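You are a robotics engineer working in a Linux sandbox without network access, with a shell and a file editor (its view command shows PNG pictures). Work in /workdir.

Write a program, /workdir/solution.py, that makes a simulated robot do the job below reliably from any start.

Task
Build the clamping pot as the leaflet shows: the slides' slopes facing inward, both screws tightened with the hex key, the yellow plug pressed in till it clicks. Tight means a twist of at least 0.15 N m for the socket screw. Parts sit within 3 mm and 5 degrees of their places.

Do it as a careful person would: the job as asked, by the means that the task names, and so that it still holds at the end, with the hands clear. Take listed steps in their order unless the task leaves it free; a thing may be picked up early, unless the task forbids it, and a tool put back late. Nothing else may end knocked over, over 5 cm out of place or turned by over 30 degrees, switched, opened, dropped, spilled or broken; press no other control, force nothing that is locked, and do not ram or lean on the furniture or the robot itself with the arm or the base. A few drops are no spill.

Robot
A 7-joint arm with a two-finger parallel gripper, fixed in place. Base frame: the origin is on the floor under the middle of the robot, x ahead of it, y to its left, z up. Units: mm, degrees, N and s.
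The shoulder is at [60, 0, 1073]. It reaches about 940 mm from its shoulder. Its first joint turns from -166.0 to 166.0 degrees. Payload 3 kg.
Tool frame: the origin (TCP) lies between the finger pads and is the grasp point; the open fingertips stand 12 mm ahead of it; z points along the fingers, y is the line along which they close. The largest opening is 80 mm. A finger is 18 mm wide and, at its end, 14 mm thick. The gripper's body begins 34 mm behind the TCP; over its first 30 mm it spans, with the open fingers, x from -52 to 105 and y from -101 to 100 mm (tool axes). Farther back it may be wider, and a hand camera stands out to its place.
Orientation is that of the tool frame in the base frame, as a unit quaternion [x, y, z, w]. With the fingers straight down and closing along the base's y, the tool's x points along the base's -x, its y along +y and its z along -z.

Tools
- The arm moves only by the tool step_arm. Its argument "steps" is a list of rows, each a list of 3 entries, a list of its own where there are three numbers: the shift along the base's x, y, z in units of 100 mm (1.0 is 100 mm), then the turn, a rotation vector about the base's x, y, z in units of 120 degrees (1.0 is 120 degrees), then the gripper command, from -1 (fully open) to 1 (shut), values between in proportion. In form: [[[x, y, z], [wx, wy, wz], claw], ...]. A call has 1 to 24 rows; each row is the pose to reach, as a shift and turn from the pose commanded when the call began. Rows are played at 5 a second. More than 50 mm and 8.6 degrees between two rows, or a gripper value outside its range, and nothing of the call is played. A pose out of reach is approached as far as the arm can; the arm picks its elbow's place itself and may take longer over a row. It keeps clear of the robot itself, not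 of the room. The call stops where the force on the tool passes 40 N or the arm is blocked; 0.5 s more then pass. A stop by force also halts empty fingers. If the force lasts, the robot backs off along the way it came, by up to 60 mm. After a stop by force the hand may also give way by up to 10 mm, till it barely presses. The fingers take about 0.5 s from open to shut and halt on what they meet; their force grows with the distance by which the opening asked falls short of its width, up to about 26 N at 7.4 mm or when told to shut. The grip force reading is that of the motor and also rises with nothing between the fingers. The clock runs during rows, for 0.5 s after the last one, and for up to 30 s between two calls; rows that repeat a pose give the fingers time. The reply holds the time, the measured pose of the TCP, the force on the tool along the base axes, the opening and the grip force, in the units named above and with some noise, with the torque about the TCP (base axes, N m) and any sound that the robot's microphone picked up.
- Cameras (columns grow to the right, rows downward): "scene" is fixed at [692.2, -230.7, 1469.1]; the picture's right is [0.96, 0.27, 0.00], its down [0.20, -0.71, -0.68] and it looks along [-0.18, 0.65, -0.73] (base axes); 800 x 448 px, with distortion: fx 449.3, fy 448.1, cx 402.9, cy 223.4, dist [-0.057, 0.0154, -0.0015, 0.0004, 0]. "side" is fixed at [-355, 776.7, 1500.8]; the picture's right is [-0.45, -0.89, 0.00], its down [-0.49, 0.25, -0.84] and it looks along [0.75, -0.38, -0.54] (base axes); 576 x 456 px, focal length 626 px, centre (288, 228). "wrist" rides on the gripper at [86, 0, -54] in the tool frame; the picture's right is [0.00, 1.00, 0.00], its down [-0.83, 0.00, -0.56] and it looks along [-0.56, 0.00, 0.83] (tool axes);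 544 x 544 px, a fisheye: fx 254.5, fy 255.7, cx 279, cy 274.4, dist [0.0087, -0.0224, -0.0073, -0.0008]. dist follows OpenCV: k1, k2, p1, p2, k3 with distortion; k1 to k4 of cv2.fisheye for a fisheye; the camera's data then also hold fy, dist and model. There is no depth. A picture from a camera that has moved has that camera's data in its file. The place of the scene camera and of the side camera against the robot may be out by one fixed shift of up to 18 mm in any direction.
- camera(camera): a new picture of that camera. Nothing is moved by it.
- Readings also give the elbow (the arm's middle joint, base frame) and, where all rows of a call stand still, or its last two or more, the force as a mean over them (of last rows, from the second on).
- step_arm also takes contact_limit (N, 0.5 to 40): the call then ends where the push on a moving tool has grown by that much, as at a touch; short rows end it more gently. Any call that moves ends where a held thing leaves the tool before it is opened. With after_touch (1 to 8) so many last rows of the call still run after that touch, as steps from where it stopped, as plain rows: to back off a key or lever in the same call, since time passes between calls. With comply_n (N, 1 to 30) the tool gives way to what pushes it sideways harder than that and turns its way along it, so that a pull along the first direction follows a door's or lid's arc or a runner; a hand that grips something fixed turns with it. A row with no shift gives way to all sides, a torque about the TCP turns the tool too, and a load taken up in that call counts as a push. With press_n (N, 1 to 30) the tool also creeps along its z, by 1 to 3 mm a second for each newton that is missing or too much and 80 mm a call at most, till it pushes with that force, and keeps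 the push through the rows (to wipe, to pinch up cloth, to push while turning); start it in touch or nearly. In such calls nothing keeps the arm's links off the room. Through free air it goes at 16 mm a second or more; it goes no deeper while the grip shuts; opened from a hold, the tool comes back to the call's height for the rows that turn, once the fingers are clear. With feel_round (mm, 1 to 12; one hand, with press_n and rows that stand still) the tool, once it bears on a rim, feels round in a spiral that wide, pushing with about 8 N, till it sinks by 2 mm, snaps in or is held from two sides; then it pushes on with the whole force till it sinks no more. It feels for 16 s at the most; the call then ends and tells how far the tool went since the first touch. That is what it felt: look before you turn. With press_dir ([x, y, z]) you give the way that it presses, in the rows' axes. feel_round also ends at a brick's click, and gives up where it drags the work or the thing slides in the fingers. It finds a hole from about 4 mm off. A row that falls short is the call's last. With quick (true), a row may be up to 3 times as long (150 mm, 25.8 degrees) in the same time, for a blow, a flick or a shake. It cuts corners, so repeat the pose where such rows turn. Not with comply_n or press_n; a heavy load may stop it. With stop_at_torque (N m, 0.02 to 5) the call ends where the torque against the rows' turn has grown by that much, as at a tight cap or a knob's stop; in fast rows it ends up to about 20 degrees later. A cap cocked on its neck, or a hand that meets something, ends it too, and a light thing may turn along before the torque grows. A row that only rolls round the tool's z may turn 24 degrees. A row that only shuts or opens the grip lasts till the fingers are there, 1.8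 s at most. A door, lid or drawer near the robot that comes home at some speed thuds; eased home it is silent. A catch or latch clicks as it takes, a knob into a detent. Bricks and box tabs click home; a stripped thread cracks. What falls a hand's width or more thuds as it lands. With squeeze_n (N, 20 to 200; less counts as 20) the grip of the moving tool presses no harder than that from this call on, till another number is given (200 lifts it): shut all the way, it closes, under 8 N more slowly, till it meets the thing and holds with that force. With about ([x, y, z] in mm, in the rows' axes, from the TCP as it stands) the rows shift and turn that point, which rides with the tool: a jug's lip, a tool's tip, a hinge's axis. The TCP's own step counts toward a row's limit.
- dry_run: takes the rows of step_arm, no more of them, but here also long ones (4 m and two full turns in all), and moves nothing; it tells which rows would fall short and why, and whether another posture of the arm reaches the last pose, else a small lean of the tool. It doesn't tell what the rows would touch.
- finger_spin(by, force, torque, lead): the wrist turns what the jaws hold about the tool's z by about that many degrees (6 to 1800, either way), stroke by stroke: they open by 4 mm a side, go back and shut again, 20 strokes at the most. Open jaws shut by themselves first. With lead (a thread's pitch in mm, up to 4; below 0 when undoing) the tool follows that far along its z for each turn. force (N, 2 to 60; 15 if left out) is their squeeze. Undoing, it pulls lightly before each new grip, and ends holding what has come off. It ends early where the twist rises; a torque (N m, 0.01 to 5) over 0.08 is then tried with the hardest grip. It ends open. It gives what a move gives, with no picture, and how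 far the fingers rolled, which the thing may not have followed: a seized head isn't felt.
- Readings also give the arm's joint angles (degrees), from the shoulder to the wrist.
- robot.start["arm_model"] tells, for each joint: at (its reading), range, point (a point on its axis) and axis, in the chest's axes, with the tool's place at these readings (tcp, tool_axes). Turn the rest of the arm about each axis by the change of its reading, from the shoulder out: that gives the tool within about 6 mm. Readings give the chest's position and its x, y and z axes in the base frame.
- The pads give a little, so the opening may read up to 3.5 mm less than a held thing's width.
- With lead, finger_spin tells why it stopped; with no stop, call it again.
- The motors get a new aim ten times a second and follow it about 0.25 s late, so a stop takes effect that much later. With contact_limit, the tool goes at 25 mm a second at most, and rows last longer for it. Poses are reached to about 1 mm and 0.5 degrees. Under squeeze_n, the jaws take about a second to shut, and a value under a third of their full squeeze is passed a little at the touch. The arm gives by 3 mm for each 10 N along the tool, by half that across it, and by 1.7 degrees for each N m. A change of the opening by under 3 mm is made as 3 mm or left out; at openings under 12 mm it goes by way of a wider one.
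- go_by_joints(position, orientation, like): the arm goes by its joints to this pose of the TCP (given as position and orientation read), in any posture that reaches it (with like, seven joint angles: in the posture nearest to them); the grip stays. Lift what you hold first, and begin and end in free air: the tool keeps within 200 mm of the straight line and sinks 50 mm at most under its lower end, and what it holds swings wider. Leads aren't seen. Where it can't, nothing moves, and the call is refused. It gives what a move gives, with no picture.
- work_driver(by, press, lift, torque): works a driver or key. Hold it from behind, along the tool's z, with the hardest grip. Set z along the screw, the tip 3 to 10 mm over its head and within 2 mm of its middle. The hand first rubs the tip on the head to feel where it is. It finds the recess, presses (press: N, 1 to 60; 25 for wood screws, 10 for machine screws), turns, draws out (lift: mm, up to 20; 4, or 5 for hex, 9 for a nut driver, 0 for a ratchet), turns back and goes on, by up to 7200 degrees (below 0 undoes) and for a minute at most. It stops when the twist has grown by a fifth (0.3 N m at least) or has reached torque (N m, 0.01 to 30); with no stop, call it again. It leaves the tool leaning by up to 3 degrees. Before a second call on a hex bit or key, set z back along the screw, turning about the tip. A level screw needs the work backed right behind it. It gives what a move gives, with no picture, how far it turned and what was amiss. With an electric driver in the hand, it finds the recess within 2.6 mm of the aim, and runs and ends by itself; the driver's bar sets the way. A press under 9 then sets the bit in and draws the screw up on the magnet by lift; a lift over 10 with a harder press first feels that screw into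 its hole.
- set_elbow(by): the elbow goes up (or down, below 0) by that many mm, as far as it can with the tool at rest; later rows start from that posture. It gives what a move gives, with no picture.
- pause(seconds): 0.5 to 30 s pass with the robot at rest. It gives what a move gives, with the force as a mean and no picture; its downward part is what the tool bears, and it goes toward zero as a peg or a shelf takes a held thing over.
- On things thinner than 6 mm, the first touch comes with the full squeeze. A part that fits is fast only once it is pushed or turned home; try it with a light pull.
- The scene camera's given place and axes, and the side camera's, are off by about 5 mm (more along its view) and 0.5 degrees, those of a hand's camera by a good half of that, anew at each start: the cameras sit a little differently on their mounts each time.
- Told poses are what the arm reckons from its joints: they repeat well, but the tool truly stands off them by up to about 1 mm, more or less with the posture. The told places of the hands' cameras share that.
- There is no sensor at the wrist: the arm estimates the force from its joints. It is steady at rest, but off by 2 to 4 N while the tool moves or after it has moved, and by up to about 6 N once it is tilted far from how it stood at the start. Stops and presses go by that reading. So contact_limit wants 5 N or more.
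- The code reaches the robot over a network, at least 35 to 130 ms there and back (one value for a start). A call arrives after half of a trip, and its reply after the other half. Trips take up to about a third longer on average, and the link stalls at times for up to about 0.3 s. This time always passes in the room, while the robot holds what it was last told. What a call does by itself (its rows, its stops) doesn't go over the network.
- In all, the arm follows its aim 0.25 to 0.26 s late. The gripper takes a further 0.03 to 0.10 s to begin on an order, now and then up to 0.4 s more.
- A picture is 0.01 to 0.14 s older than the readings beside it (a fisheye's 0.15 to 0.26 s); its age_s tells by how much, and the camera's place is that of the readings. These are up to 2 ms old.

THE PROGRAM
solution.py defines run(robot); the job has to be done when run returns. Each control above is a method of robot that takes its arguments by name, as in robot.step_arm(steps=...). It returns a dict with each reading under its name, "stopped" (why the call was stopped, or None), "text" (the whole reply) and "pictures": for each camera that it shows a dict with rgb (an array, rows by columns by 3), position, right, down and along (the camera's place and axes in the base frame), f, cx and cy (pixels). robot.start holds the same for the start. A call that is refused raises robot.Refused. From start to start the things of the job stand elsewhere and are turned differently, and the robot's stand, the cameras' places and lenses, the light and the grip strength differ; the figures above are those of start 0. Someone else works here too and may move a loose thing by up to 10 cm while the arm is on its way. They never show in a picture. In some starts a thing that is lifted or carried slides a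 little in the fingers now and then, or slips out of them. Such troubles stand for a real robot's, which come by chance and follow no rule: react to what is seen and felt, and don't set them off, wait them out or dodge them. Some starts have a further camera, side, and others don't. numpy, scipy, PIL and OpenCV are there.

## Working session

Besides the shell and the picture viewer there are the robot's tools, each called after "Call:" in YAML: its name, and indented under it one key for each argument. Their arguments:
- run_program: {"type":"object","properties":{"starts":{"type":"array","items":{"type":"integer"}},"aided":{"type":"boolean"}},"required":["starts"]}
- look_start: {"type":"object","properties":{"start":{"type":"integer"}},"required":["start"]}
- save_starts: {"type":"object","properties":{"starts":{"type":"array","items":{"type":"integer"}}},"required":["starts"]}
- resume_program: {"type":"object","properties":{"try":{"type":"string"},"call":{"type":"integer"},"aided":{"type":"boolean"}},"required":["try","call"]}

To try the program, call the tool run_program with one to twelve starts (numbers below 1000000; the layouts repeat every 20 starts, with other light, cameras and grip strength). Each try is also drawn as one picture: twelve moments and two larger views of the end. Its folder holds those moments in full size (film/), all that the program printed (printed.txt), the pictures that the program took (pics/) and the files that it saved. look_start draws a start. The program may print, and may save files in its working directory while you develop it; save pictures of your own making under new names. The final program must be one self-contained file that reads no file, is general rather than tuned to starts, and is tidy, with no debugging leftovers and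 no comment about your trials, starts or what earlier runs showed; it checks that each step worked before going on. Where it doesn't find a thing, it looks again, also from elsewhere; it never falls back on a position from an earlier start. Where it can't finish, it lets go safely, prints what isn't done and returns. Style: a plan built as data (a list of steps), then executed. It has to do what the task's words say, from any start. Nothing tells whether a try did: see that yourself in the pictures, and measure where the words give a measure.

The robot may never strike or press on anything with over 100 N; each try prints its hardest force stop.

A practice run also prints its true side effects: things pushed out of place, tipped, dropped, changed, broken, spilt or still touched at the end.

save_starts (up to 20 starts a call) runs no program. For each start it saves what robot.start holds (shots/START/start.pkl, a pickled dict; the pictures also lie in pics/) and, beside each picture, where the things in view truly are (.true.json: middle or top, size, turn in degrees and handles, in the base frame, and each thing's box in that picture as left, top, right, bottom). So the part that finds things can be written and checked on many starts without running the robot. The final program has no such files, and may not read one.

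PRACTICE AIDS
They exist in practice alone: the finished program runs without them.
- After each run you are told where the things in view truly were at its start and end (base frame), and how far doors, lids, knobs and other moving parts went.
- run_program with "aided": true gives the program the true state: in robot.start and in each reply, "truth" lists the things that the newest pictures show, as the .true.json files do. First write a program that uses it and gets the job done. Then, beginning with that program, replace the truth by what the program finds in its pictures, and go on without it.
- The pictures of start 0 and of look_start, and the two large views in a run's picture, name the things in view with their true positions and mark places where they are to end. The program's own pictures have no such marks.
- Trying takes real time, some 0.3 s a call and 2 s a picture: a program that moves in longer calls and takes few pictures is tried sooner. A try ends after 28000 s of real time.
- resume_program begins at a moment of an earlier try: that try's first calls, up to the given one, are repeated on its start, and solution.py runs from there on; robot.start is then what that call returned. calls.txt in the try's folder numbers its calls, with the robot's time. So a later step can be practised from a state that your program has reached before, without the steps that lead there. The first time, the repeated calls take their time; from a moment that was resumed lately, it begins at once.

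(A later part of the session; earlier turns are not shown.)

```bash
cd /workdir && cat src/10_geometry.py src/20_shapes.py
```

```text
"""Builds the clamping pot: finds the kit, fits its parts in the leaflet's order and checks each one.

Lengths are in mm and angles in degrees. A pose is a 4 x 4 matrix in the robot's base frame.
"""
import functools
import itertools
from dataclasses import dataclass, replace

import cv2
import numpy as np
from scipy import ndimage
from scipy.spatial import ConvexHull
from scipy.spatial.transform import Rotation

# ---------------------------------------------------------------- geometry

X, Y, Z = np.eye(3)


def unit(v):
    return v / (np.linalg.norm(v, axis=-1, keepdims=True) + 1e-12)


def wrap(angle, period=360.0):
    return (angle + period / 2) % period - period / 2


def heading(v):
    return np.degrees(np.arctan2(v[1], v[0]))


def level(angle):
    """The level unit vector with this heading."""
    return np.array([np.cos(np.radians(angle)), np.sin(np.radians(angle)), 0.0])


def angle_between(a, b):
    return np.degrees(np.arccos(np.clip(unit(a) @ unit(b), -1, 1)))


def turn(vector):
    """The rotation matrix of a rotation vector."""
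    return cv2.Rodrigues(np.radians(np.asarray(vector, float)))[0]


def turn_of(matrix):
    return Rotation.from_matrix(matrix[:3, :3]).as_rotvec(degrees=True)


def swing(a, b):
    """The shortest rotation that takes direction a to direction b."""
    axis = np.cross(a, b)
    if np.linalg.norm(axis) < 1e-9:
        axis = np.cross(a, X if abs(unit(a)[0]) < 0.9 else Y)
    return turn(unit(axis) * angle_between(a, b))


def pose_of(position=(0, 0, 0), rotation=None):
    pose = np.eye(4)
    pose[:3, 3] = position
    if rotation is not None:
        pose[:3, :3] = rotation
    return pose


def upright(position, yaw=0.0):
    return pose_of(position, turn(Z * yaw))


def inverse(pose):
    return pose_of(-pose[:3, :3].T @ pose[:3, 3], pose[:3, :3].T)


def carry(pose, points):
    return np.asarray(points, float) @ pose[:3, :3].T + pose[:3, 3]


def shifted(pose, shift):
    return pose_of(pose[:3, 3] + shift, pose[:3, :3])


def nudged(pose, change):
    """The pose after a shift (change[:3]) and a turn about its own origin (change[3:])."""
    return pose_of(pose[:3, 3] + change[:3], turn(change[3:]) @ pose[:3, :3])


def change_between(start, end):
    return np.r_[end[:3, 3] - start[:3, 3], turn_of(end[:3, :3] @ start[:3, :3].T)]


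def ring(radius, count, centre=(0, 0, 0)):
    angles = (np.arange(count) + 0.5) * 2 * np.pi / count
    return np.c_[np.cos(angles), np.sin(angles), 0 * angles] * radius + centre


def box(xs, ys, zs):
    return np.array(list(itertools.product(xs, ys, zs)), float)


def drum(radius, low, high, chamfer=0.0):
    rims = {(radius - chamfer, low), (radius, low + chamfer), (radius, high - chamfer), (radius - chamfer, high)}
    return np.vstack([ring(r, 16 if radius < 10 else 32, Z * z) for r, z in sorted(rims)])


def along(a, b, step):
    count = max(1, int(round(np.linalg.norm(b - a) / step)))
    return a + (b - a) * ((np.arange(count) + 0.5) / count)[:, None]


class Solid:
    """A convex body."""

    def __init__(self, corners):
        hull = ConvexHull(corners)
        self.corners = hull.points[hull.vertices]
        self.triangles = hull.points[hull.simplices]
        self.planes, face = np.unique(hull.equations.round(5), axis=0, return_inverse=True)
        self.middle = (self.corners.min(0) + self.corners.max(0)) / 2
        self.radius = np.linalg.norm(self.corners - self.middle, axis=1).max()
        self.ridges = [(*hull.points[np.delete(hull.simplices[i], k)], (face.flat[i], face.flat[j]))
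                       for (i, k), j in np.ndenumerate(hull.neighbors)
                       if i < j and hull.equations[i, :3] @ hull.equations[j, :3] < 0.9999]

    def gaps(self, points):
        """How far each point lies outside each face."""
        return points @ self.planes[:, :3].T + self.planes[:, 3]

    def hides(self, points, eye, margin):
        """Whether the body, grown by margin, stands between each point and the eye."""
        hidden = np.zeros(len(points), bool)
        beside = np.linalg.norm(self.middle - eye) ** 2 - (unit(points - eye) @ (self.middle - eye)) ** 2
        near = beside < (self.radius + 2 * abs(margin)) ** 2
        if near.any():
            start = self.gaps(points[near]) - margin
            rate = self.gaps(eye) - margin - start + 1e-12
            crossing = -start / rate
            enters = np.where(rate < 0, crossing, 0).max(1, initial=0)
            hidden[near] = enters < np.where(rate > 0, crossing, 1).min(1, initial=1)
        return hidden

    def tops(self, pose, points):
        """The height of the body's top over each of the points, which lie at height 0; 0 where it is not there."""
        gaps, rate = self.gaps(carry(inverse(pose), points)), self.planes[:, :3] @ pose[2, :3] + 1e-9
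        top = (-gaps[..., rate > 0] / rate[rate > 0]).min(-1)
        return top * (top >= (-gaps[..., rate < 0] / rate[rate < 0]).max(-1))

    def skin(self, step):
        """Points all over the surface, no more than about step apart."""
        points = []
        for a, b, c in self.triangles:
            count = int(max(np.linalg.norm(side) for side in (a - b, b - c, c - a)) / step * 1.5) + 1
            u, v = np.array([(i, j) for i in range(count + 1) for j in range(count + 1 - i)]).T[:, :, None] / count
            points.append(a + u * (b - a) + v * (c - a))
        points = np.vstack([self.corners, *points])
        first = np.unique((points / step).round(), axis=0, return_index=True)[1]
        return np.vstack([self.corners, points[first]])


class Shape:
    """A rigid thing in its own axes: convex bodies, and the edges that a camera can see on it."""

    def __init__(self, step=2.0):
        self.step = step
        self.solids, self.outlines = [], []
        self.points, self.tangents = np.zeros((2, 0, 3))

    @property
    def corners(self):
        return np.vstack([solid.corners for solid in self.solids])

    def body(self, corners):
        self.solids.append(Solid(corners))
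        return self

    def outlined(self, corners):
        """A body whose outline shows, wherever it is seen from."""
        solid = self.body(corners).solids[-1]
        samples = [(point, unit(b - a), faces) for a, b, faces in solid.ridges for point in along(a, b, self.step)]
        self.outlines.append((solid, *map(np.array, zip(*samples))))
        return self

    def line(self, a, b):
        a, b = np.array(a, float), np.array(b, float)
        points = along(a, b, self.step)
        return self.edge(points, np.tile(unit(b - a), (len(points), 1)))

    def circle(self, radius, centre):
        points = ring(radius, max(16, int(2 * np.pi * radius / self.step)))
        return self.edge(points + centre, unit(np.cross(Z, points)))

    def edge(self, points, tangents):
        self.points, self.tangents = np.vstack([self.points, points]), np.vstack([self.tangents, tangents])
        return self

    def hides(self, pose, points, eye, margin):
        back = inverse(pose)
        points, eye = carry(back, points), carry(back, eye)
        return np.any([solid.hides(points, eye, margin) for solid in self.solids], axis=0)

    def edges_from(self, eye, outline_only=False):
        """Points and tangents of the edges that show from the eye. An outline runs with the body on its left."""
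        points, tangents = ([], []) if outline_only else ([self.points], [self.tangents])
        for solid, spots, ways, faces in self.outlines:
            facing = solid.gaps(eye)[faces] > 0
            spots, ways = (array[facing[:, 0] != facing[:, 1]] for array in (spots, ways))
            points.append(spots)
            tangents.append(ways * np.sign((np.cross(spots - eye, ways) * (spots - solid.middle)).sum(1))[:, None])
        points, tangents = np.vstack(points), np.vstack(tangents)
        shown = ~self.hides(np.eye(4), points, eye, -0.12)
        if outline_only:
            shown &= ~self.hides(np.eye(4), points + 60 * unit(points - eye), eye, -0.4)
        return points[shown], tangents[shown]


class Room:
    """Things that the hand has to keep clear of."""

    def __init__(self, things):
        self.bodies = [(carry(thing.pose, solid.corners), solid.planes[:, :3] @ thing.pose[:3, :3].T, thing.pose[:3, :3].T)
                       for thing in things for solid in thing.shape.solids]
        self.low, self.high = (np.array([end(body[0], 0) for body in self.bodies]) for end in (np.min, np.max))

    def clearance(self, shape, pose, sweep, enough):
        """The least gap, up to enough, between the things and a shape that is shifted from its pose by sweep."""
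        for solid in shape.solids:
            corners = carry(pose, solid.corners)
            corners = np.vstack([corners, corners + sweep])
            apart = np.maximum(self.low - corners.max(0), corners.min(0) - self.high).max(1)
            for index in np.flatnonzero(apart < enough):
                others, normals, axes = self.bodies[index]
                edges = np.vstack([axes, pose[:3, :3].T, sweep])
                across = unit(np.cross(edges[:, None], edges[3:]).reshape(-1, 3))
                ways = np.vstack([normals, solid.planes[:, :3] @ pose[:3, :3].T, across]).T
                ours, theirs = corners @ ways, others @ ways
                enough = min(enough, np.maximum(ours.min(0) - theirs.max(0), theirs.min(0) - ours.max(0)).max())
                if enough <= 0:
                    return 0.0
        return enough


# ---------------------------------------------------------------- the things and their sizes

BENCH_GUESS = 740.0          # the height at which the first look for the kit is aimed
HOUSING_HEIGHT, TRAY_HEIGHT, MAT_HEIGHT = 44.5, 24.0, 12.0
HOLE = 32.5                  # the dowel and screw holes lie at (+-HOLE, +-HOLE)
DOWEL_HOLES = [(HOLE, HOLE), (-HOLE, -HOLE)]
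SCREW_HOLES = [(HOLE, -HOLE), (-HOLE, HOLE)]
COVER_DISC, COVER_HEIGHT = 17.5, 31.5
TRAY_HOLES = [(-52, -69), (-12, -69), (-52, -112.5), (-12, -112.5)]
PLUG_POCKET, KEY_HOLDER = (48, -112), (48, -58)
OWN_SPACE = 205.0            # farther than this beyond the middle of the mat, the bench belongs to another job
LEAFLET_UP = turn(X * -30) @ Z
LEAFLET_PICTURES = [(-94.6, 34.5, 52), (105.7, 26, 52)]      # the middles of the two blue covers in its lowest row


def housing_shape():
    """Its origin is the middle of its top face."""
    shape = Shape(2.5).body(drum(65, -HOUSING_HEIGHT, 0)).circle(65, (0, 0, 0))
    shape.body(box((-85, 85), (-75, 75), (-HOUSING_HEIGHT, 12 - HOUSING_HEIGHT)))
    for quarter in range(4):
        arm = turn(Z * 90 * quarter)
        for a, b in (((17, 8.2), (58, 8.2)), ((17, -8.2), (58, -8.2)), ((59.45, -7), (59.45, 7))):
            shape.line(arm @ (*a, 0), arm @ (*b, 0))
    for hole in DOWEL_HOLES:
        shape.circle(7.5, (*hole, 0))
    return shape


def slab_shape(width, length, height):
    """Its origin is the middle of its top face."""
    shape = Shape(6).body(box((-width / 2, width / 2), (-length / 2, length / 2), (-height, 0)))
    for side in (-0.5, 0.5):
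        shape.line((side * width, 7 - length / 2, 0), (side * width, length / 2 - 7, 0))
        shape.line((7 - width / 2, side * length, 0), (width / 2 - 7, side * length, 0))
    return shape


def tray_shape():
    shape = slab_shape(160, 280, TRAY_HEIGHT).body(drum(8, 0, 24) + (*KEY_HOLDER, 0))
    for hole in TRAY_HOLES:
        shape.circle(4.5, (*hole, 0))
    return shape


def leaflet_shape():
    """Its origin is the middle of its foot, and it leans back toward y."""
    face = np.array([X * x + LEAFLET_UP * up for x in (-212, 212) for up in (0, 308)])
    shape = Shape(8).body(np.vstack([face, face[1::2] * (1, 1, 0)]))
    for a, b in ((0, 1), (0, 2), (2, 3)):
        shape.line(face[a], face[b])
    return shape


def cover_shape():
    """Its origin is the middle of its underside."""
    shape = Shape(2.5).outlined(drum(65, 0, COVER_DISC)).outlined(drum(27, COVER_DISC, COVER_HEIGHT))
    for hole in DOWEL_HOLES:
        shape.circle(7.5, (*hole, COVER_DISC)).circle(4.2, (*hole, COVER_DISC))
    for hole in SCREW_HOLES:
        shape.circle(4.5, (*hole, COVER_DISC))
    return shape.circle(15.25, (0, 0, COVER_HEIGHT)).circle(27, (0, 0, COVER_HEIGHT))


def slide_shape():
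    """Its origin is the middle of its box, and its slope looks along -x."""
    profile = ((11, -8), (11, 8), (-1, 8), (-11, -2), (-11, -8))
    shape = Shape(1.5).outlined([(x, y, z) for x, z in profile for y in (-8, 8)])
    for a, b, _ in shape.solids[0].ridges:
        shape.line(a, b)
    return shape


def key_shape():
    """Its origin is its tip, and its handle lies along x."""
    handle = [box((-x, x), (-y, y), (97 - z, 97 + z)) for x, y, z in ((38, 5, 5), (34, 9, 6), (34, 6, 9))]
    return Shape(2.0).outlined(np.vstack(handle)).outlined(drum(6.5, 76, 89))


@functools.lru_cache(maxsize=None)
def hand_shape(opening):
    """The two fingers and the hand's body, in the tool's axes."""
    shape = Shape()
    for side in (1, -1):
        def at(xs, ys, zs):
            return box(xs, side * (opening / 2 + np.array(ys)), zs)
        shape.body(at((-9, 9), (0, 14), (-6, 12)))
        shape.body(np.vstack([at((-9, 9), (8, 14), (-6,)), at((-10.5, 10.5), (14, 26.5), (-22,)),
                              at((-10.5, 10.5), (3, 26.5), (-34,))]))
    return shape.body(np.vstack([box((-21, 21), (-102, 102), (-100, -34)), box((-30, 30), (-35, 35), (-100,))]))


def bulk_shape():
    """The hand's body, its box, its camera and the flange, in the tool's axes."""
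    camera = [(x, y, z) for x, z in ((97, -46), (111, -66), (89, -82), (74, -61)) for y in (-16, 16)]
    shape = Shape().body(box((-21, 21), (-102, 102), (-100, -34))).body(box((-52, -21), (-22, 22), (-100, -49)))
    return shape.body(np.vstack([camera, box((21,), (-16, 16), (-110, -62))])).body(drum(56, -265, -100))


def wrist_shape():
    """What stands out behind the flange, with x toward the shoulder."""
    return Shape().body([(*(r * level(a))[:2], z) for r, z in ((110, -155), (150, -210), (110, -265)) for a in range(-90, 91, 30)])


BULK, WRIST = bulk_shape(), wrist_shape()
HOUSING, TRAY, MAT = housing_shape(), tray_shape(), slab_shape(130, 205, MAT_HEIGHT)
LEAFLET, COVER, SLIDE, KEY = leaflet_shape(), cover_shape(), slide_shape(), key_shape()
BUSH = Shape(1.5).outlined(drum(14.7, 0, 30, 1.0)).circle(10.2, (0, 0, 30))
SPRING = Shape(1.5).outlined(drum(8, -10.2, 10.2, 1.0))
PIN = Shape(1.0).outlined(drum(4, 0, 30, 1.4))
SCREW = Shape(1.0).outlined(drum(4, 0, 26, 1.0)).outlined(drum(6.5, 25, 33, 0.5))
PLUG = Shape(2.0).outlined(drum(15, 0, 9, 1.0)).outlined(drum(19.3, 8.5, 19, 1.2))
KEY_SHAFT = Shape(1.5).outlined(drum(3.2, 0, 76, 0.5))


def patch(shape, xs, ys, zs):
    """The points of a millimetre grid between these bounds that lie in the shape."""
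    points = box(*(np.linspace(min(ends), max(ends), int(np.ptp(ends)) + 1) for ends in (xs, ys, zs)))
    return points[np.any([solid.gaps(points).max(1) < 0 for solid in shape.solids], axis=0)]


def turns(step, flip_at=None):
    """The poses in which a round part looks the same; with flip_at, also upside down about that height."""
    flips = [np.eye(4)] + ([] if flip_at is None else [pose_of(2 * flip_at * Z, turn(180 * Y))])
    return [upright((0, 0, 0), yaw) @ flip for yaw in range(0, 360, step) for flip in flips]


@dataclass
class Pinch:
    """Two opposite sides by which a part can be held, and the points midway between them that the pads can cover."""
    axis: np.ndarray
    width: float
    patch: np.ndarray


@dataclass(eq=False)
class Kind:
    name: str
    shape: Shape
    colour: str = None
    count: int = 1
    rests: list = ()        # the ways it can lie, the handiest first: what points down, and what turn it takes to look the same
    nests: list = ()        # its poses in the tray's holes
    pinches: list = ()
    twins: list = (np.eye(4),)
    tips: list = ()         # how far off a rest it may be let go, and still drop into it
    sill: float = 0.0       # how high above its underside the fingertips have to stay
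    crisp: bool = True      # whether it has sharp edges to fit, or only a coloured outline
    greens: list = ()       # points of it that are green

    def __post_init__(self):
        corners = self.shape.corners
        self.middle = (corners.min(0) + corners.max(0)) / 2
        self.radius = np.linalg.norm(corners - self.middle, axis=1).max()
        self.grain = np.degrees(4 / self.radius)        # the least turn that is worth telling apart

    def resting(self, down, place=(0, 0, 0), yaw=0.0):
        """Its pose when it lies with that direction down and its middle over the place."""
        rotation = turn(Z * yaw) @ swing(np.array(down, float), -Z)
        lowest = (self.shape.corners @ rotation[2]).min()
        return pose_of(place - (rotation @ self.middle) * (1, 1, 0) - Z * lowest, rotation)


@dataclass(eq=False)
class Thing:
    kind: Kind
    pose: np.ndarray
    score: float = 1.0      # how well it matched the pictures

    @property
    def shape(self):
        return self.kind.shape

    @property
    def middle(self):
        return carry(self.pose, self.kind.middle)

    @property
    def corners(self):
        return carry(self.pose, self.shape.corners)

    @property
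    def rest(self):
        """The number of the rest that it is nearest to."""
        downs = np.array([-(self.pose @ twin)[2, :3] for twin in self.kind.twins])
        return int(np.argmax([(downs @ unit(down)).max() for down, _ in self.kind.rests] or [0]))


STANDING = (-Z, 0)
KINDS = {kind.name: kind for kind in (
    Kind("bench", Shape().body(box((-2000, 2000), (-2000, 2000), (-30, 0)))),
    Kind("other job", Shape().body(box((0, 600), (-400, 400), (0, 90)))),
    Kind("housing", HOUSING), Kind("tray", TRAY, "cream"), Kind("mat", MAT, "dark"), Kind("leaflet", LEAFLET),
    Kind("cover", COVER, "blue", rests=[(-Z, 180)], twins=turns(180),
         pinches=[Pinch(level(yaw), 54, patch(COVER, [0], [0], [18.5, 31])) for yaw in range(0, 180, 30)],
         greens=np.vstack([ring(6, 12, (*hole, COVER_DISC)) for hole in DOWEL_HOLES])),
    Kind("key", KEY, "orange", nests=[upright((*KEY_HOLDER, -18), yaw) for yaw in range(0, 180, 5)], twins=turns(180),
         crisp=False),
    Kind("plug", PLUG, "yellow", rests=[STANDING], nests=[upright((*PLUG_POCKET, -7))], twins=turns(15), crisp=False,
         pinches=[Pinch(Y, 38, patch(PLUG, [0], [0], [9.5, 18]))]),
    Kind("bush", BUSH, "black", rests=[STANDING, (X, 180)], twins=turns(15, 15),
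         pinches=[Pinch(Y, 30, patch(BUSH, [0], [0], [1, 29]))]),
    Kind("slide", SLIDE, "yellow", 4, rests=[(down, 360) for down in (-Z, X, Y, -Y, Z, Z - X)], tips=(-30, -15, 15, 30),
         pinches=[Pinch(Y, 16, patch(SLIDE, [-10.5, 10.5], [0], [-7.5, 7.5])),
                  Pinch(Z, 16, patch(SLIDE, [-0.5, 10.5], [-7.5, 7.5], [0])),
                  Pinch(X, 22, patch(SLIDE, [0], [-7.5, 7.5], [-7.5, -2.5]))]),
    Kind("spring", SPRING, "red", 4, rests=[(X, 180), STANDING], twins=turns(15, 0), crisp=False, sill=5.0,
         pinches=[Pinch(Y, 16, patch(SPRING, [0], [0], [-9, 9])), Pinch(Z, 20.5, patch(SPRING, [-7, 7], [-7, 7], [0]))]),
    Kind("screw", SCREW, "black", 2, rests=[(X - 0.14 * Z, 360), (Z, 0)], twins=turns(15), tips=(-8, 8),
         nests=[upright((*hole, -18)) for hole in TRAY_HOLES[:2]],
         pinches=[Pinch(Y, 13, patch(SCREW, [0], [0], [25.5, 32.5])), Pinch(Y, 8, patch(SCREW, [0], [0], [5, 24])),
                  Pinch(Z, 33, patch(SCREW, [-2, 2], [-2, 2], [16.5]))]),
    Kind("pin", PIN, None, 2, rests=[STANDING, (X, 180)], twins=turns(15, 15),
         nests=[upright((*hole, -18)) for hole in TRAY_HOLES[2:]],
         pinches=[Pinch(Y, 8, patch(PIN, [0], [0], [1.5, 28.5]))]),
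)}
```

```bash
cd /workdir && cat src/30_vision.py src/40_arm.py
```

```text
# ---------------------------------------------------------------- pictures

class View:
    """One picture with its camera. For the wrist camera, mount is the camera's pose in the tool's axes."""

    def __init__(self, picture, tool=None, opening=80.0, mount=None):
        self.image = picture["rgb"]
        self.focal = np.array([picture["f"], picture.get("fy", picture["f"])])
        self.centre = np.array([picture["cx"], picture["cy"]])
        self.fisheye = picture.get("model") == "fisheye"
        self.dist = np.array(picture.get("dist", np.zeros(5)), float)
        axes = np.array([picture["right"], picture["down"], picture["along"]], float).T
        self.told = pose_of(picture["position"], Rotation.from_matrix(axes).as_matrix())
        self.tool, self.opening = tool, opening
        self.pose = self.told if mount is None else tool @ mount

    @property
    def eye(self):
        return self.pose[:3, 3]

    def lens(self, points):
        """Pixels of points given in the camera's axes."""
        k = self.dist
        if self.fisheye:
            radius = np.hypot(points[..., 0], points[..., 1]) + 1e-9
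            angle = np.minimum(np.arctan2(radius, points[..., 2]), 1.3)
            square = angle * angle
            bent = angle * (1 + square * (k[0] + square * (k[1] + square * (k[2] + square * k[3]))))
            return points[..., :2] * (bent / radius)[..., None] * self.focal + self.centre
        x, y = np.moveaxis(points[..., :2] / np.maximum(points[..., 2:], 1e-3), -1, 0)
        r2 = x * x + y * y
        gain = 1 + np.polyval([k[4], k[1], k[0], 0], np.minimum(r2, 2))
        return np.stack([x * gain + 2 * k[2] * x * y + k[3] * (r2 + 2 * x * x),
                         y * gain + k[2] * (r2 + 2 * y * y) + 2 * k[3] * x * y], -1) * self.focal + self.centre

    def project(self, points):
        return self.lens((points - self.eye) @ self.pose[:3, :3])

    def within(self, pixels, border=8):
        size = np.array(self.image.shape[1::-1])
        inside = ((pixels > border) & (pixels < size - 1 - border)).all(-1)
        return inside & (np.linalg.norm(pixels - self.centre, axis=-1) < size[0] / 2 - border) if self.fisheye else inside

    def shows(self, points, things=(), margin=1.0):
        """Whether each point is in the picture and not behind the hand or one of the things."""
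        shown = self.within(self.project(points))
        if self.tool is not None:
            back = inverse(self.tool)
            local, eye = carry(back, points), carry(back, self.eye)
            for solid in hand(self.opening).solids:
                shown &= ~solid.hides(local, eye, min(margin, 1.0))
        for thing in things:
            shown &= ~thing.shape.hides(thing.pose, points, self.eye, margin)
        return shown

    def sample(self, image, points):
        return sample(image, self.project(points))

    @functools.lru_cache(maxsize=6)
    def smooth(self):
        return cv2.GaussianBlur(self.image.astype(np.float32), (0, 0), 0.7)

    @functools.lru_cache(maxsize=30)
    def mask(self, colour):
        """How much each pixel has of that colour, from 0 to 1. The picture's light grey parts count as white."""
        pixels = self.smooth()[::6, ::6].reshape(-1, 3)
        grey = pixels[(np.ptp(pixels, axis=1) < 0.2 * pixels.max(1)) & (pixels.min(1) > 25)]
        white = np.median(grey / grey.mean(1, keepdims=True), axis=0) * np.percentile(grey.mean(1), 65)
        return COLOURS[colour](*(plane / float(full) for plane, full in zip(cv2.split(self.smooth()), white)))


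def ramp(value, low, high):
    return np.clip((value - low) / (high - low), 0, 1)


def against_ground(light):
    """The brightness as a share of what it would be without small dark things."""
    return (light + 0.03) / (cv2.morphologyEx(light, cv2.MORPH_CLOSE, np.ones((71, 71))) + 0.03)


COLOURS = {
    "yellow": lambda r, g, b: ramp((np.minimum(r, g) - b) / (g + 0.12), 0.24, 0.44) * ramp(g / (r + 0.01), 0.5, 0.6),
    "red": lambda r, g, b: ramp((r - np.maximum(g, b)) / (r + 0.12), 0.25, 0.45) * ramp((g - b) / (r + 0.12), 0.2, 0.1),
    "orange": lambda r, g, b: ramp((r - g) / (r + 0.12), 0.3, 0.45) * ramp((g - b) / (r + 0.12), 0.06, 0.14),
    "blue": lambda r, g, b: ramp((b - r) / (b + 0.12), 0.2, 0.45) * ramp((b - g) / (b + 0.12), 0.05, 0.2),
    "green": lambda r, g, b: ramp((g - (r + b) / 2) / (g + 0.12), 0.05, 0.25) * ramp((g - r) / (g + 0.12), 0.02, 0.12),
    "cream": lambda r, g, b: ramp((r - b) / (r + 0.12), 0.05, 0.11) * ramp((r - b) / (r + 0.12), 0.45, 0.35),
    "dark": lambda r, g, b: ramp(np.maximum(np.maximum(r, g), b), 0.75, 0.55),
    "black": lambda r, g, b: ramp(against_ground(np.maximum(np.maximum(r, g), b)), 0.72, 0.18),
}


def hand(opening):
    return hand_shape(round(2 * opening) / 2)


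def sample(image, pixels):
    """The image's values at any array of pixels."""
    flat = np.clip(pixels, -9, 9999).reshape(-1, 2).astype(np.float32)
    rows = np.pad(flat, ((0, 1024 - len(flat) % 1024), (0, 0))).reshape(-1, 1024, 2)
    values = cv2.remap(image, rows, None, cv2.INTER_LINEAR).reshape(-1, *image.shape[2:])
    return values[:len(flat)].reshape(*pixels.shape[:-1], *image.shape[2:])


def grid(centre, reach, step):
    """A level square of points around centre, indexed [y, x]."""
    offsets = np.arange(-reach, reach + step / 2, step)
    xs, ys = np.meshgrid(offsets, offsets)
    return np.stack([xs, ys, 0 * xs], -1) + centre


def peaks(score, least, spacing):
    """Indices of the local maxima above least, the highest first."""
    found = []
    tops = np.argwhere((score == ndimage.maximum_filter(score, 3)) & (score > least))
    for index in sorted(tops, key=lambda i: -score[tuple(i)]):
        if all(np.hypot(*(index - other)) > spacing for other in found):
            found.append(index)
    return [tuple(index) for index in found]


# ---------------------------------------------------------------- fitting shapes to edges

@dataclass
class Edges:
    """Points of a shape's edges, and the lines in one picture on which they were found."""
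    points: np.ndarray
    pixels: np.ndarray
    normals: np.ndarray
    weights: np.ndarray

    def misses(self, view, in_camera):
        """In pixels, for each of several poses in the camera's axes."""
        points = self.points @ in_camera[:, :3, :3].transpose(0, 2, 1) + in_camera[:, None, :3, 3]
        return ((view.lens(points) - self.pixels) * self.normals).sum(-1)

    def slopes(self, view, in_camera, changed):
        """The misses, and how they grow toward each of the slightly changed poses."""
        misses = self.misses(view, np.array([in_camera, *changed]))
        return misses[0], (misses[1:] - misses[0]).T

    def trust(self, misses, window):
        return self.weights / (1 + (misses / max(0.5, window / 4)) ** 2) ** 2


def outline(view, shape, pose, things, outline_only):
    """The shape's edges that show in the view: their points, their pixels, and the ways along and across them."""
    points, tangents = shape.edges_from(carry(inverse(pose), view.eye), outline_only)
    shown = view.shows(carry(pose, points), things)
    points, tangents = points[shown], tangents[shown]
    pixels = view.project(carry(pose, points))
    forward = unit(view.project(carry(pose, points + 0.1 * tangents)) - pixels)
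    return points, pixels, forward, forward[:, ::-1] * (-1, 1)


def find_edges(view, shape, pose, window, things=(), colour=None):
    """Looks up to window pixels to both sides of each edge of the shape for a step in the picture.

    With a colour, it looks along the outline for the place where that colour ends.
    """
    points, pixels, forward, normals = outline(view, shape, pose, things, colour is not None)
    offsets = np.arange(-window - 1.5, window + 1.6, 0.5)
    lines = pixels[:, None] + offsets[:, None] * normals[:, None]
    image = view.smooth() if colour is None else view.mask(colour)
    profile = sample(image, np.array([lines + side * forward[:, None] for side in (-1, 0, 1)])).mean(0)
    rise = profile[:, 2:] - profile[:, :-2]
    if colour is None:
        grey = rise.mean(2, keepdims=True)
        steep = np.sqrt(grey[..., 0] ** 2 + 2 * ((rise - grey) ** 2).sum(2))
    else:
        steep = np.maximum(-25 * rise, 0)
    crest = (steep[:, 1:-1] >= steep[:, :-2]) & (steep[:, 1:-1] > steep[:, 2:])
    offsets = offsets[2:-2]
    best = np.argmax(crest * np.sqrt(steep[:, 1:-1]) * np.exp(-0.7 * (offsets / window) ** 2), axis=1)
    rows = np.arange(len(points))
    before, top, after = (steep[rows, best + i] for i in range(3))
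    found = offsets[best] + 0.25 * (before - after) / np.minimum(before - 2 * top + after, -1e-6)
    weights = crest[rows, best] * ramp(top, 1.2, 5)
    return Edges(points, pixels + normals * np.clip(found, -99, 99)[:, None], normals, weights)


EDGE_NOISE = 0.7     # pixels
PROBES = 0.01 * np.eye(6)


def fit(shape, pose, views, spread, windows=(5, 3, 2, 1.5), things=(), axes=None, colour=None):
    """Moves the shape onto the edges in the views. Returns its pose and the share of edges that agree.

    spread tells how far the pose may be out, along and about the given axes (the base's by default).
    """
    basis = np.kron(np.eye(2), np.eye(3) if axes is None else axes)
    stiffness = basis @ np.diag(1 / np.square(spread)) @ basis.T
    guess, agree = pose, np.zeros(1)
    corners = carry(pose, np.vstack([shape.corners, shape.points, *(spots[::3] for _, spots, _, _ in shape.outlines)]))
    hiders = [[thing for thing in things if thing.shape.hides(thing.pose, corners, view.eye, 4).any()] for view in views]
    for window in windows:
        found = [(view, find_edges(view, shape, pose, window, near, colour)) for view, near in zip(views, hiders)]
        for _ in range(3):
            matrix, pull, agree = stiffness.copy(), stiffness @ change_between(pose, guess), []
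            changed = [nudged(pose, probe) for probe in PROBES]
            for view, edges in found:
                back = inverse(view.pose)
                misses, slopes = edges.slopes(view, back @ pose, [back @ other for other in changed])
                weighted = slopes.T * edges.trust(misses, window) / (0.01 * EDGE_NOISE ** 2)
                matrix += weighted @ slopes / 0.01
                pull -= weighted @ misses
                agree.append(edges.weights * np.exp(-0.5 * (misses / 0.8) ** 2))
            pose = nudged(pose, np.linalg.solve(matrix, pull))
    agree = np.concatenate(agree)
    return pose, agree.sum() / max(len(agree), 12)


def calibrate(views, sightings, mount):
    """Finds the wrist camera's true mount together with the housing's pose, from views all round it.

    sightings holds the housing's pose as each view alone gives it. Every view may also be a little
    out by itself, as the arm's reckoning is.
    """
    housing = sightings[0]
    spread = np.r_[5, 5, 5, 0.5, 0.5, 0.5, 20, 20, 20, 0.02, 0.02, 20, np.tile([0.3] * 3 + [0.06] * 3, len(views))]
    state = np.zeros(len(spread))

    def in_camera(view, own):
        return inverse(nudged(view.tool @ nudged(mount, own[:6]), own[12:])) @ nudged(housing, own[6:12])

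    found = [find_edges(view, HOUSING, sighting, 1.5) for view, sighting in zip(views, sightings)]
    for window in (200, 100, 20, 8, 4, 2, 2, 2):
        matrix, pull, agree = np.diag(1 / spread ** 2), -state / spread ** 2, []
        for i, (view, edges) in enumerate(zip(views, found)):
            slot = np.r_[:12, 12 + 6 * i:18 + 6 * i]
            changed = [in_camera(view, state[slot] + probe) for probe in 0.01 * np.eye(18)]
            misses, slopes = edges.slopes(view, in_camera(view, state[slot]), changed)
            weighted = slopes.T * edges.trust(misses, window) / (0.01 * EDGE_NOISE ** 2)
            matrix[np.ix_(slot, slot)] += weighted @ slopes / 0.01
            pull[slot] -= weighted @ misses
            agree.append(np.mean(edges.weights * np.exp(-0.5 * (misses / 0.8) ** 2)))
        state += np.linalg.solve(matrix, pull)
    return nudged(mount, state[:6]), nudged(housing, state[6:12]), min(agree)


# ---------------------------------------------------------------- the arm

DOWN = np.diag([-1.0, 1.0, -1.0])
SHOULDER = np.array([60.0, 0.0, 1073.0])
UPPER_ARM, FOREARM = 326.6, 392.8
LEAST_BEND = -26.0       # of the wrist
GIVE = np.array([0.15, 0.15, 0.3])      # mm for each newton
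YAW_RANGE = (-105.0, 195.0)      # of the tool, against the direction in which the arm points


def tool_turn(yaw, tilt=0.0, roll=0.0):
    """Fingers down, the camera looking along yaw. A positive tilt lifts the camera's side."""
    return turn(Z * yaw) @ turn(Y * tilt) @ turn(X * roll) @ DOWN


def lean_and_yaw(pose):
    """The tool's lean off the vertical (a rotation vector), and its yaw as the wrist joint has to count it."""
    lean = swing(-Z, pose[:3, 2])
    bearing = heading(pose[:3, 3] - 210 * pose[:3, 2] - SHOULDER)
    yaw = heading((lean.T @ pose[:3, :3] @ DOWN)[:, 0])
    return turn_of(lean), bearing + 45 + wrap(yaw - bearing - 45), bearing


def strain(pose):
    """Roughly how far the pose lies beyond what the arm reaches with ease; below zero it is within."""
    _, yaw, bearing = lean_and_yaw(pose)
    wrist = pose[:3, 3] - 210 * pose[:3, 2] - SHOULDER
    ahead = wrist @ pose[:3, 2]
    aside = np.sqrt(max(wrist @ wrist - ahead ** 2, 0)) - 88
    stretch = np.hypot(aside, ahead)
    forearm = np.arccos(np.clip((FOREARM ** 2 + stretch ** 2 - UPPER_ARM ** 2) / (2 * FOREARM * stretch), -1, 1))
    bend = np.degrees(np.arctan2(aside, ahead) - forearm) - 12
    return max(stretch - 708, 330 - stretch, 2 * (LEAST_BEND - bend), YAW_RANGE[0] - yaw + bearing, yaw - bearing - YAW_RANGE[1])


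def between(start, end, step=45.0):
    """Poses from start (left out) to end, turning the way round that the wrist allows."""
    (lean0, yaw0, _), (lean1, yaw1, _) = lean_and_yaw(start), lean_and_yaw(end)
    shift = end[:3, 3] - start[:3, 3]
    count = int(np.ceil(max(1e-3, np.linalg.norm(shift) / step, (np.linalg.norm(lean1 - lean0) + abs(yaw1 - yaw0)) / 8)))
    return [pose_of(start[:3, 3] + share * shift,
                    turn(lean0 + share * (lean1 - lean0)) @ tool_turn(yaw0 + share * (yaw1 - yaw0)))
            for share in np.arange(1, count + 1) / count]


class Arm:
    """Drives the robot to absolute poses and keeps its last readings."""

    def __init__(self, robot):
        self.robot, self.heard = robot, ""
        self.read(robot.start)
        self.aim, self.adrift = self.pose, True
        self.claw = float(np.clip(1 - self.opening / 40, -1, 1))
        self.first_picture = robot.start["pictures"]["wrist"]
        self.mount = inverse(self.pose) @ View(self.first_picture).told

    def read(self, reply):
        self.reply, self.text, self.stopped = reply, reply["text"], reply["stopped"]
        self.pose = pose_of(reply["position"], Rotation.from_quat(reply["orientation"]).as_matrix())
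        self.opening, self.force = reply["gripper_width"], np.array(reply["force"], float)
        self.heard += "".join(line for line in self.text.splitlines() if line.startswith("heard"))

    def rows(self, poses):
        changes = [change_between(self.aim, pose) for pose in poses]
        return [[(change[:3] / 100).tolist(), (change[3:] / 120).tolist(), self.claw] for change in changes]

    def play(self, poses, **options):
        """Goes through the poses. Returns whether it came to the last one without a stop."""
        for first in range(0, len(poses), 24):
            batch = poses[first:first + 24]
            self.read(self.robot.step_arm(steps=self.rows(batch), **options))
            if self.stopped or "out of reach" in self.text or "press_n" in options:
                self.lose_aim()
                return False
            self.aim = batch[-1]
            at_rest = len(batch) > 1 and batch[-2] is batch[-1] and np.linalg.norm(self.force) < 5
            if at_rest and self.adrift and np.linalg.norm(self.pose[:3, 3] - self.aim[:3, 3]) > 0.8:
                self.aim = self.pose
            self.adrift &= not at_rest
        return True

    def lose_aim(self):
        """After a call that ends by itself, the aim is only known from where the tool is and how hard it presses."""
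        self.aim, self.adrift = shifted(self.pose, -GIVE * self.force * (np.linalg.norm(self.force) > 4)), True

    def move(self, *poses, step=45.0, settle=1, **options):
        path = [self.aim]
        for pose in poses:
            path += between(path[-1], pose, step)
        return self.play(path[1:] + path[-1:] * settle, **options)

    def creep(self, *poses):
        """Goes slowly, and only till the tool touches something."""
        return self.move(*poses, step=2.0, contact_limit=8)

    def reaches(self, *poses):
        path = [self.aim]
        for pose in poses:
            steps = between(path[-1], pose)
            path += steps[::-(len(steps) // (24 // len(poses)) + 1)][::-1]
        return "fall short" not in self.robot.dry_run(steps=self.rows(path[1:]))["text"]

    def raise_elbow(self):
        """Leaning the tool swings the elbow aside, where it would stay."""
        if abs(self.reply["joint angles"][2]) > 25:
            self.read(self.robot.set_elbow(by=250))

    def grip(self, opening):
        claw = float(np.clip(1 - opening / 40, -1, 1))
        if claw != self.claw:
            self.claw = claw
            self.play([self.aim] * 2)

    def look(self):
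        return View(self.robot.camera(camera="wrist")["pictures"]["wrist"], self.pose, self.opening, self.mount)

    def view_from(self, tool):
        """What the camera would have in sight with the open hand at that pose."""
        return View(self.first_picture, tool, 80.0, self.mount)

    def pose_to_see(self, target, yaw, tilt, distance):
        """The tool pose that has the target in the middle of the wrist picture."""
        rotation = tool_turn(yaw, tilt)
        return pose_of(target - rotation @ carry(self.mount, Z * distance), rotation)
```

```bash
cd /workdir && cat src/50_find.py src/60_reach.py
```

```text
# ---------------------------------------------------------------- finding the kit

def disc(radius):
    size = int(np.ceil(radius))
    kernel = (np.hypot(*np.mgrid[-size:size + 1, -size:size + 1]) <= radius).astype(np.float32)
    return kernel / kernel.sum()


def spot(image, inner, outer):
    """How much more of the image lies within inner cells of each cell than in the ring out to outer."""
    within, all_of = (cv2.filter2D(image.astype(np.float32), -1, disc(r)) for r in (inner, outer))
    return within - (all_of * outer ** 2 - within * inner ** 2) / (outer ** 2 - inner ** 2)


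def kit_guesses(views):
    """Places to look for the housing: it stands between the blue cover and the red springs."""
    points = grid(np.array([0, 0, BENCH_GUESS + 30]), 1000, 4)
    guesses = []
    for view in views:
        shown = view.within(view.project(points), 1)
        blue, red = (view.sample(view.mask(colour), points) * shown for colour in ("blue", "red"))
        round_blue = spot(blue, 16.5, 25)
        springs = cv2.filter2D(np.minimum(np.maximum(spot(red, 2.5, 6), 0), red), -1, disc(24))
        for index in peaks(round_blue, 0.4, 20)[:3]:
            apart = np.linalg.norm(points - points[index], axis=-1)
            beside = springs * (apart > 280) * (apart < 480)
            middle = points[beside >= 0.9 * beside.max()].mean(0) if beside.max() > 0.005 else points[index]
            guesses.append((round_blue[index] + min(20 * beside.max(), 0.5), (points[index] + middle) / 2))
    return [place for _, place in sorted(guesses, key=lambda guess: -guess[0])]


def ring_pairs(view, centre, reach):
    """Poses of the things that have two green rings on a diagonal, as the housing and the cover do."""
    points = grid(centre, reach, 1.0)
    green = view.sample(view.mask("green"), points) * view.within(view.project(points))
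    score = spot(green, 8.5, 14)
    rings = [(score[index], points[index]) for index in peaks(score, 0.04, 10)[:12]]
    pairs = [(min(s, t), upright((a + b) / 2, heading(b - a) - 45)) for (s, a), (t, b) in itertools.combinations(rings, 2)
             if abs(np.linalg.norm(b - a) / np.hypot(2 * HOLE, 2 * HOLE) - 1) < 0.15]
    return [pose for _, pose in sorted(pairs, key=lambda pair: -pair[0])]


def find_housing(view, centre, reach, yaw=None):
    """The housing's pose from one view; of its two like headings, the one nearer to yaw."""
    for pose in ring_pairs(view, centre, reach):
        if view.sample(view.mask("blue"), carry(pose, ring(50, 24))).mean() < 0.2:
            if yaw is not None and abs(wrap(heading(pose[:, 0]) - yaw)) > 90:
                pose = pose @ upright((0, 0, 0), 180)
            pose, agree = fit(HOUSING, pose, [view], [5, 5, 15, 0.3, 0.3, 4], (8, 6, 4, 3, 2, 1.5))
            if agree > 0.5:
                return pose
    return None


def votes(views, points, measure, things=(), near=np.inf, doubt=0.3):
    """The mean of measure(view, points) at each point of a grid, over the views that show that point.

    With more doubt, it takes more and nearer views to come up to that mean.
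    """
    total, count = np.zeros((2, *points.shape[:2]), np.float32)
    coarse = points[1::3, 1::3]
    for view in views:
        distance = np.linalg.norm(coarse - view.eye, axis=-1)
        weight = 300 ** 2 / (distance ** 2 + 150 ** 2) * (distance < near)
        weight[weight > 0] *= view.shows(coarse[weight > 0], things, -1)
        weight = cv2.resize(weight, points.shape[1::-1])
        if weight.any():
            total[weight > 0] += weight[weight > 0] * measure(view, points[weight > 0])
            count += weight
    return total / (count + doubt)


def colour_at(colour):
    return lambda view, points: view.sample(view.mask(colour), points)


def find_slab(kind, views, housing, known):
    """The pose of the tray or the mat, by the colour just inside its rim against that just outside."""
    half, height = kind.shape.solids[0].corners[:, :2].max(0), -kind.shape.corners[:, 2].min()
    points = grid(housing[:3, 3] + Z * (height - HOUSING_HEIGHT), 520, 4)
    seen = votes(views, points, colour_at(kind.colour), known)
    seen *= heights(known, points * (1, 1, 0)) == 0
    guesses = []
    for yaw in range(0, 180, 5):
        outside = (abs(grid(np.zeros(3), 180, 4) @ turn(Z * yaw))[..., :2] - half).max(-1)
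        inner, outer = (outside > -16) & (outside <= 0), (outside > 4) & (outside < 20)
        score = cv2.filter2D(seen, -1, (inner / inner.sum() - outer / outer.sum()).astype(np.float32))
        guesses.append((score.max(), upright(points.reshape(-1, 3)[score.argmax()], yaw)))
    score, pose = max(guesses, key=lambda guess: guess[0])
    fits = [fit(kind.shape, pose @ upright((0, 0, 0), flip), views, [6, 6, 1, 0.1, 0.1, 3], (7, 5, 3, 2), known)
            for flip in (0, 180)]
    pose, agree = max(fits, key=lambda found: found[1])
    return Thing(kind, pose) if score > 0.3 and agree > 0.3 else None


def find_leaflet(views, housing):
    """The leaflet's pose, from the two blue pictures in its lowest row."""
    points = grid(housing[:3, 3] + Z * (LEAFLET_PICTURES[0][2] - HOUSING_HEIGHT), 440, 3)
    blue = votes(views, points, colour_at("blue"))
    score = spot(blue, 8, 16)
    found = []
    for first, second in itertools.permutations([points[index] for index in peaks(score, 0.15, 20)[:5]], 2):
        span = np.subtract(*LEAFLET_PICTURES[::-1])
        pose = upright(first, heading(second - first) - heading(span)) @ pose_of(-np.array(LEAFLET_PICTURES[0]))
        if abs(np.linalg.norm(second - first) - np.linalg.norm(span)) < 20 and carry(inverse(pose), housing[:3, 3])[1] < 0:
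            found.append(fit(LEAFLET, pose, views, [8, 8, 0.5, 0.1, 0.1, 3], (10, 7, 4, 2)))
    pose, agree = max(found, key=lambda pair: pair[1], default=(None, 0))
    return Thing(KINDS["leaflet"], pose) if agree > 0.25 else None


def heights(things, points):
    """The height of the highest of the things over each point of a level grid at height 0; 0 where there is none."""
    tops = np.zeros(points.shape[:2])
    for thing in things:
        for solid in thing.shape.solids:
            corners = carry(thing.pose, solid.corners)
            columns, rows = (slice(*np.searchsorted(line, (ends.min(), ends.max())))
                             for line, ends in ((points[0, :, 0], corners[:, 0]), (points[:, 0, 1], corners[:, 1])))
            if tops[rows, columns].size:
                tops[rows, columns] = np.maximum(tops[rows, columns], solid.tops(thing.pose, points[rows, columns]))
    return tops


# ---------------------------------------------------------------- finding the parts

SURE = 0.64      # a part that matches the pictures this well needs no rival
FLAT, LEANING = (3, 3, 0.2, 0.7, 0.7, 10), (3, 3, 3, 10, 10, 10)        # how far the pose of a part may be out


def pin_at(view, points):
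    """How well the sides and the rim of a pin that stood on each of the points would match the edges in the view."""
    grey = np.log(view.smooth().mean(2) + 12)
    slopes = np.dstack([cv2.Sobel(grey, -1, 1, 0), cv2.Sobel(grey, -1, 0, 1)]) / 0.2

    def edge(pixels, outward):
        slope, outward = np.mean([sample(slopes, at) for at in pixels], axis=0), unit(outward)
        askew = slope[..., 0] * outward[..., 1] - slope[..., 1] * outward[..., 0]
        return np.clip(abs((slope * outward).sum(-1)) - abs(askew), -1, 1)

    across = unit(np.cross(points - view.eye, Z))
    foot, top = view.project(points), view.project(points + 30 * Z)
    side, back = (view.project(points + 30 * Z + way) - top for way in (across, np.cross(Z, across)))
    sides = [edge([foot + (top - foot) * share + way for share in (0.3, 0.5, 0.7, 0.85)], way) for way in (-3.8 * side, 3.8 * side)]
    rim = [edge([top + way], way) for way in (x * side + y * back for x, y, _ in ring(3.6, 8))]
    return np.min(sides, axis=0) + 2 * np.mean(rim, axis=0)


def likely_places(kind, views, centre, reach, supports, others):
    """Points on the bench or on a support over which a part of that kind may lie, the likeliest first."""
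    if not kind.rests:
        return []
    step = 4 if kind.radius > 22 else 2 if kind.colour else 1.5
    points = grid(np.r_[centre[:2], 0], reach, step)
    free = heights(others, points) == 0
    points[..., 2] = heights(supports, points)
    lying = kind.resting(kind.rests[0][0])
    middles = points + Z * carry(lying, kind.middle)[2]
    if kind.colour is None:
        seen = votes(views, points + 22 * Z, lambda view, at: pin_at(view, at - 22 * Z), supports + others, 280, 5)
        score = (seen + spot(seen, 1, 4)) / 4
    else:
        seen = votes(views, middles, colour_at(kind.colour), supports + others, 340)
        size = np.sqrt(np.prod(np.ptp(carry(lying, kind.shape.corners), axis=0)[:2])) / 2
        score = spot(seen, size / step, (1.3 * size + 6) / step)
    return [points[index] for index in peaks(score * free, 0.1, 0.8 * kind.radius / step)]


def fill(kind, poses, shifts, view, cells=40):
    """For each pose and shift, how much more of the kind's colour lies inside the outline than just outside."""
    middle = carry(poses[0], kind.middle)
    centre = view.project(middle)
    outlines = [view.project(np.array([carry(pose, solid.corners) for pose in poses])) - centre for solid in kind.shape.solids]
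    cell = max(abs(pixels).max() for pixels in outlines) / (cells / 2 - 4)
    kernels = []
    for index in range(len(poses)):
        inside = np.zeros((cells, cells), np.uint8)
        for pixels in outlines:
            cv2.fillConvexPoly(inside, cv2.convexHull(((pixels[index] / cell + cells / 2) * 16).astype(np.int32)), 1, shift=4)
        outside = cv2.dilate(inside, np.ones((5, 5))) - inside
        kernels.append((inside / inside.sum() - outside / outside.sum()).ravel())
    window = (np.dstack(np.mgrid[:cells, :cells][::-1]).reshape(-1, 2) - cells / 2) * cell
    scores = kernels @ sample(view.mask(kind.colour), view.project(middle + shifts) + window[:, None])
    if len(kind.greens):
        marks = view.project(np.array([carry(pose, kind.greens) for pose in poses])[:, :, None] + shifts)
        scores += (sample(view.mask("green"), marks) - sample(view.mask(kind.colour), marks) + 1).mean(1)
    return scores


def contrast(kind, pose, views, things):
    """How much more of the kind's colour lies just inside the outline than just outside, where that shows."""
    steps = [np.zeros(1)]
    for view in views:
        points, pixels, _, normals = outline(view, kind.shape, pose, things, True)
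        steps.append(sample(view.mask(kind.colour), pixels - 2.5 * normals) - sample(view.mask(kind.colour), pixels + 2.5 * normals))
    return max(np.concatenate(steps).mean(), 0)


def best_views(views, point, things, count=4):
    """The nearest views that show the point, from different directions."""
    chosen = []
    for view in sorted(views, key=lambda view: np.linalg.norm(view.eye - point)):
        if len(chosen) < count and view.shows(point + ring(3, 4), things, -1).all() \
                and all(angle_between(view.eye - point, other.eye - point) > 10 for other in chosen):
            chosen.append(view)
    return chosen


def settle(kind, pose, views, things, spread=FLAT, axes=None):
    """The part that is near that pose, with a score from 0 to 1 for how well it matches the views."""
    if kind.colour:
        pose, agree = fit(kind.shape, pose, views, spread, (7, 4, 2.5), things, axes, kind.colour)
    if kind.crisp:
        pose, agree = fit(kind.shape, pose, views, spread, (3.5, 2, 1.5), things, axes)
    return Thing(kind, pose, agree * (np.sqrt(contrast(kind, pose, views, things)) if kind.colour else 1))


def best_of(things):
    return max(things, key=lambda thing: thing.score)


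def shortlist(kind, poses, slack, views, things):
    """Of these poses, each shifted by up to slack, those that suit the colours best; with a score, and the views to use."""
    middle = carry(poses[0], kind.middle)
    views = best_views(views, middle + Z * 0.3 * np.ptp(kind.shape.corners @ poses[0][2, :3]), things)
    if len(views) < 2 or not kind.colour:
        return float(len(views) > 1), poses, views
    shifts = grid(np.zeros(3), slack, 1.25).reshape(-1, 3)
    scores, chosen = np.mean([fill(kind, poses, shifts, view) for view in views], axis=0), []
    for index in np.argsort(-scores.max(1)):
        if len(chosen) < 2 + len(poses) // 24 and scores[index].max() > 0.8 * scores.max() \
                and all(np.linalg.norm(change_between(poses[index], other)[3:]) > 1.6 * kind.grain for other in chosen):
            chosen.append(shifted(poses[index], shifts[scores[index].argmax()]))
    return scores.max() + (slack == 0), chosen, views


def overlap(thing, other):
    """Whether the two would fill the same space."""
    return any((solid.gaps(carry(inverse(a.pose), b.middle)) < 2).all()
               for a, b in ((thing, other), (other, thing)) for solid in a.shape.solids)


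def detect(kind, views, centre, reach, supports, others):
    """The parts of that kind within reach of the centre, the surest first."""
    trays = [thing.pose for thing in supports if thing.kind.name == "tray"]
    nests, square = [tray @ nest for tray in trays for nest in kind.nests], sum(heading(tray[:, 0]) for tray in trays)
    guesses = [(list(poses), 0) for place, poses in itertools.groupby(nests, key=lambda pose: tuple(pose[:2, 3].round()))
               if np.abs(place - centre[:2]).max() < reach]
    for place in likely_places(kind, views, centre, reach, supports, others)[:2 + min(int(reach / 40), 2 * kind.count + 2)]:
        for height in np.unique(heights(supports, grid(place * (1, 1, 0), 7, 7)).round(1)):
            guesses.append(([kind.resting(down, np.r_[place[:2], height], square + yaw) for down, period in kind.rests[:None if kind.colour else 1]
                             for yaw in np.arange(0, period or 1, kind.grain)], 10))
    found, things = [], supports + others
    for promise, poses, seen_in in sorted((shortlist(kind, *guess, views, things) for guess in guesses), key=lambda entry: -entry[0]):
        sure = [thing for thing in found if thing.score > SURE]
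        if promise > 0.2 and poses and len(sure) < kind.count and not any(overlap(Thing(kind, poses[0]), thing) for thing in sure):
            found.append(best_of(settle(kind, pose, seen_in, things) for pose in poses))
    parts = []
    for thing in sorted(found, key=lambda thing: -thing.score):
        if thing.score > 0.3 and not any(overlap(thing, other) for other in others + parts):
            parts.append(thing)
    return parts


# ---------------------------------------------------------------- planning moves and views

BULK_MARGIN = 4.0       # the hand's body is less well known than the fingers


def hand_clearance(room, pose, sweep, opening, enough):
    """The least gap, up to enough, that the hand leaves on its way from the pose by sweep."""
    enough = room.clearance(hand(opening), pose, sweep, enough)
    toward = pose[:3, :3].T @ (SHOULDER - pose[:3, 3])
    for shape, at in ((BULK, pose), (WRIST, pose @ upright((0, 0, 0), heading(toward)))):
        if enough > 0:
            enough = room.clearance(shape, at, sweep, enough + BULK_MARGIN) - BULK_MARGIN
    return enough


def route(room, start, goal, opening, load, lowest):
    """Poses that lead up, across and down to the goal, as low as is safe. The load is a thing in the tool's axes."""
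    def clear(pose, after):
        sweep = after[:3, 3] - pose[:3, 3]
        return hand_clearance(room, pose, sweep, opening, 14) >= 14 and (
            load is None or room.clearance(load.shape, pose @ load.pose, sweep, 14) >= 14)

    for height in max(lowest, min(start[2, 3], goal[2, 3])) + np.arange(0, 200, 15):
        corners = [shifted(pose, Z * max(0, height - pose[2, 3])) for pose in (start, goal)]
        path = corners[:1] + between(*corners)
        if all(map(clear, path, path[1:] + path[-1:])):
            break
    return [*corners, goal]


def view_poses(arm, room, targets, distance):
    """Free and reachable tool poses that have one of the targets in the middle of the picture."""
    poses = [arm.pose_to_see(target, heading(target - SHOULDER) + yaw, tilt, distance)
             for target in targets for yaw in range(-90, 181, 45) for tilt in (-15, 0, 20)]
    return [pose for pose in poses if strain(pose) < -8 and hand_clearance(room, pose, 150 * Z, 80, 15) >= 15]


def choose_views(earlier, candidates, spots, things, times, near, least):
    """Of the candidate views, the few with which each spot is seen that many times, from near and from different sides."""
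    def sight(view):
        rays = view.eye - spots
        return view.shows(spots, things, -1) * ramp(np.linalg.norm(rays, axis=1), 1.15 * near, near), unit(rays)

    def take(index):
        seen[:] += worth[index]
        worth[:] = np.minimum(worth, np.where(worth[index] > 0, np.linalg.norm(rays - rays[index], axis=2) / 0.6, 1))

    if not candidates:
        return []
    worth, rays = map(np.array, zip(*map(sight, earlier + candidates)))
    seen, chosen = np.zeros(len(spots)), []
    for first in range(len(earlier)):
        take(first)
    while True:
        gains = (np.exp(-seen) * np.minimum(worth, np.maximum(times - seen, 0))).sum(1)
        if gains.max() < least:
            return chosen
        take(gains.argmax())
        chosen.append((earlier + candidates)[gains.argmax()])
```

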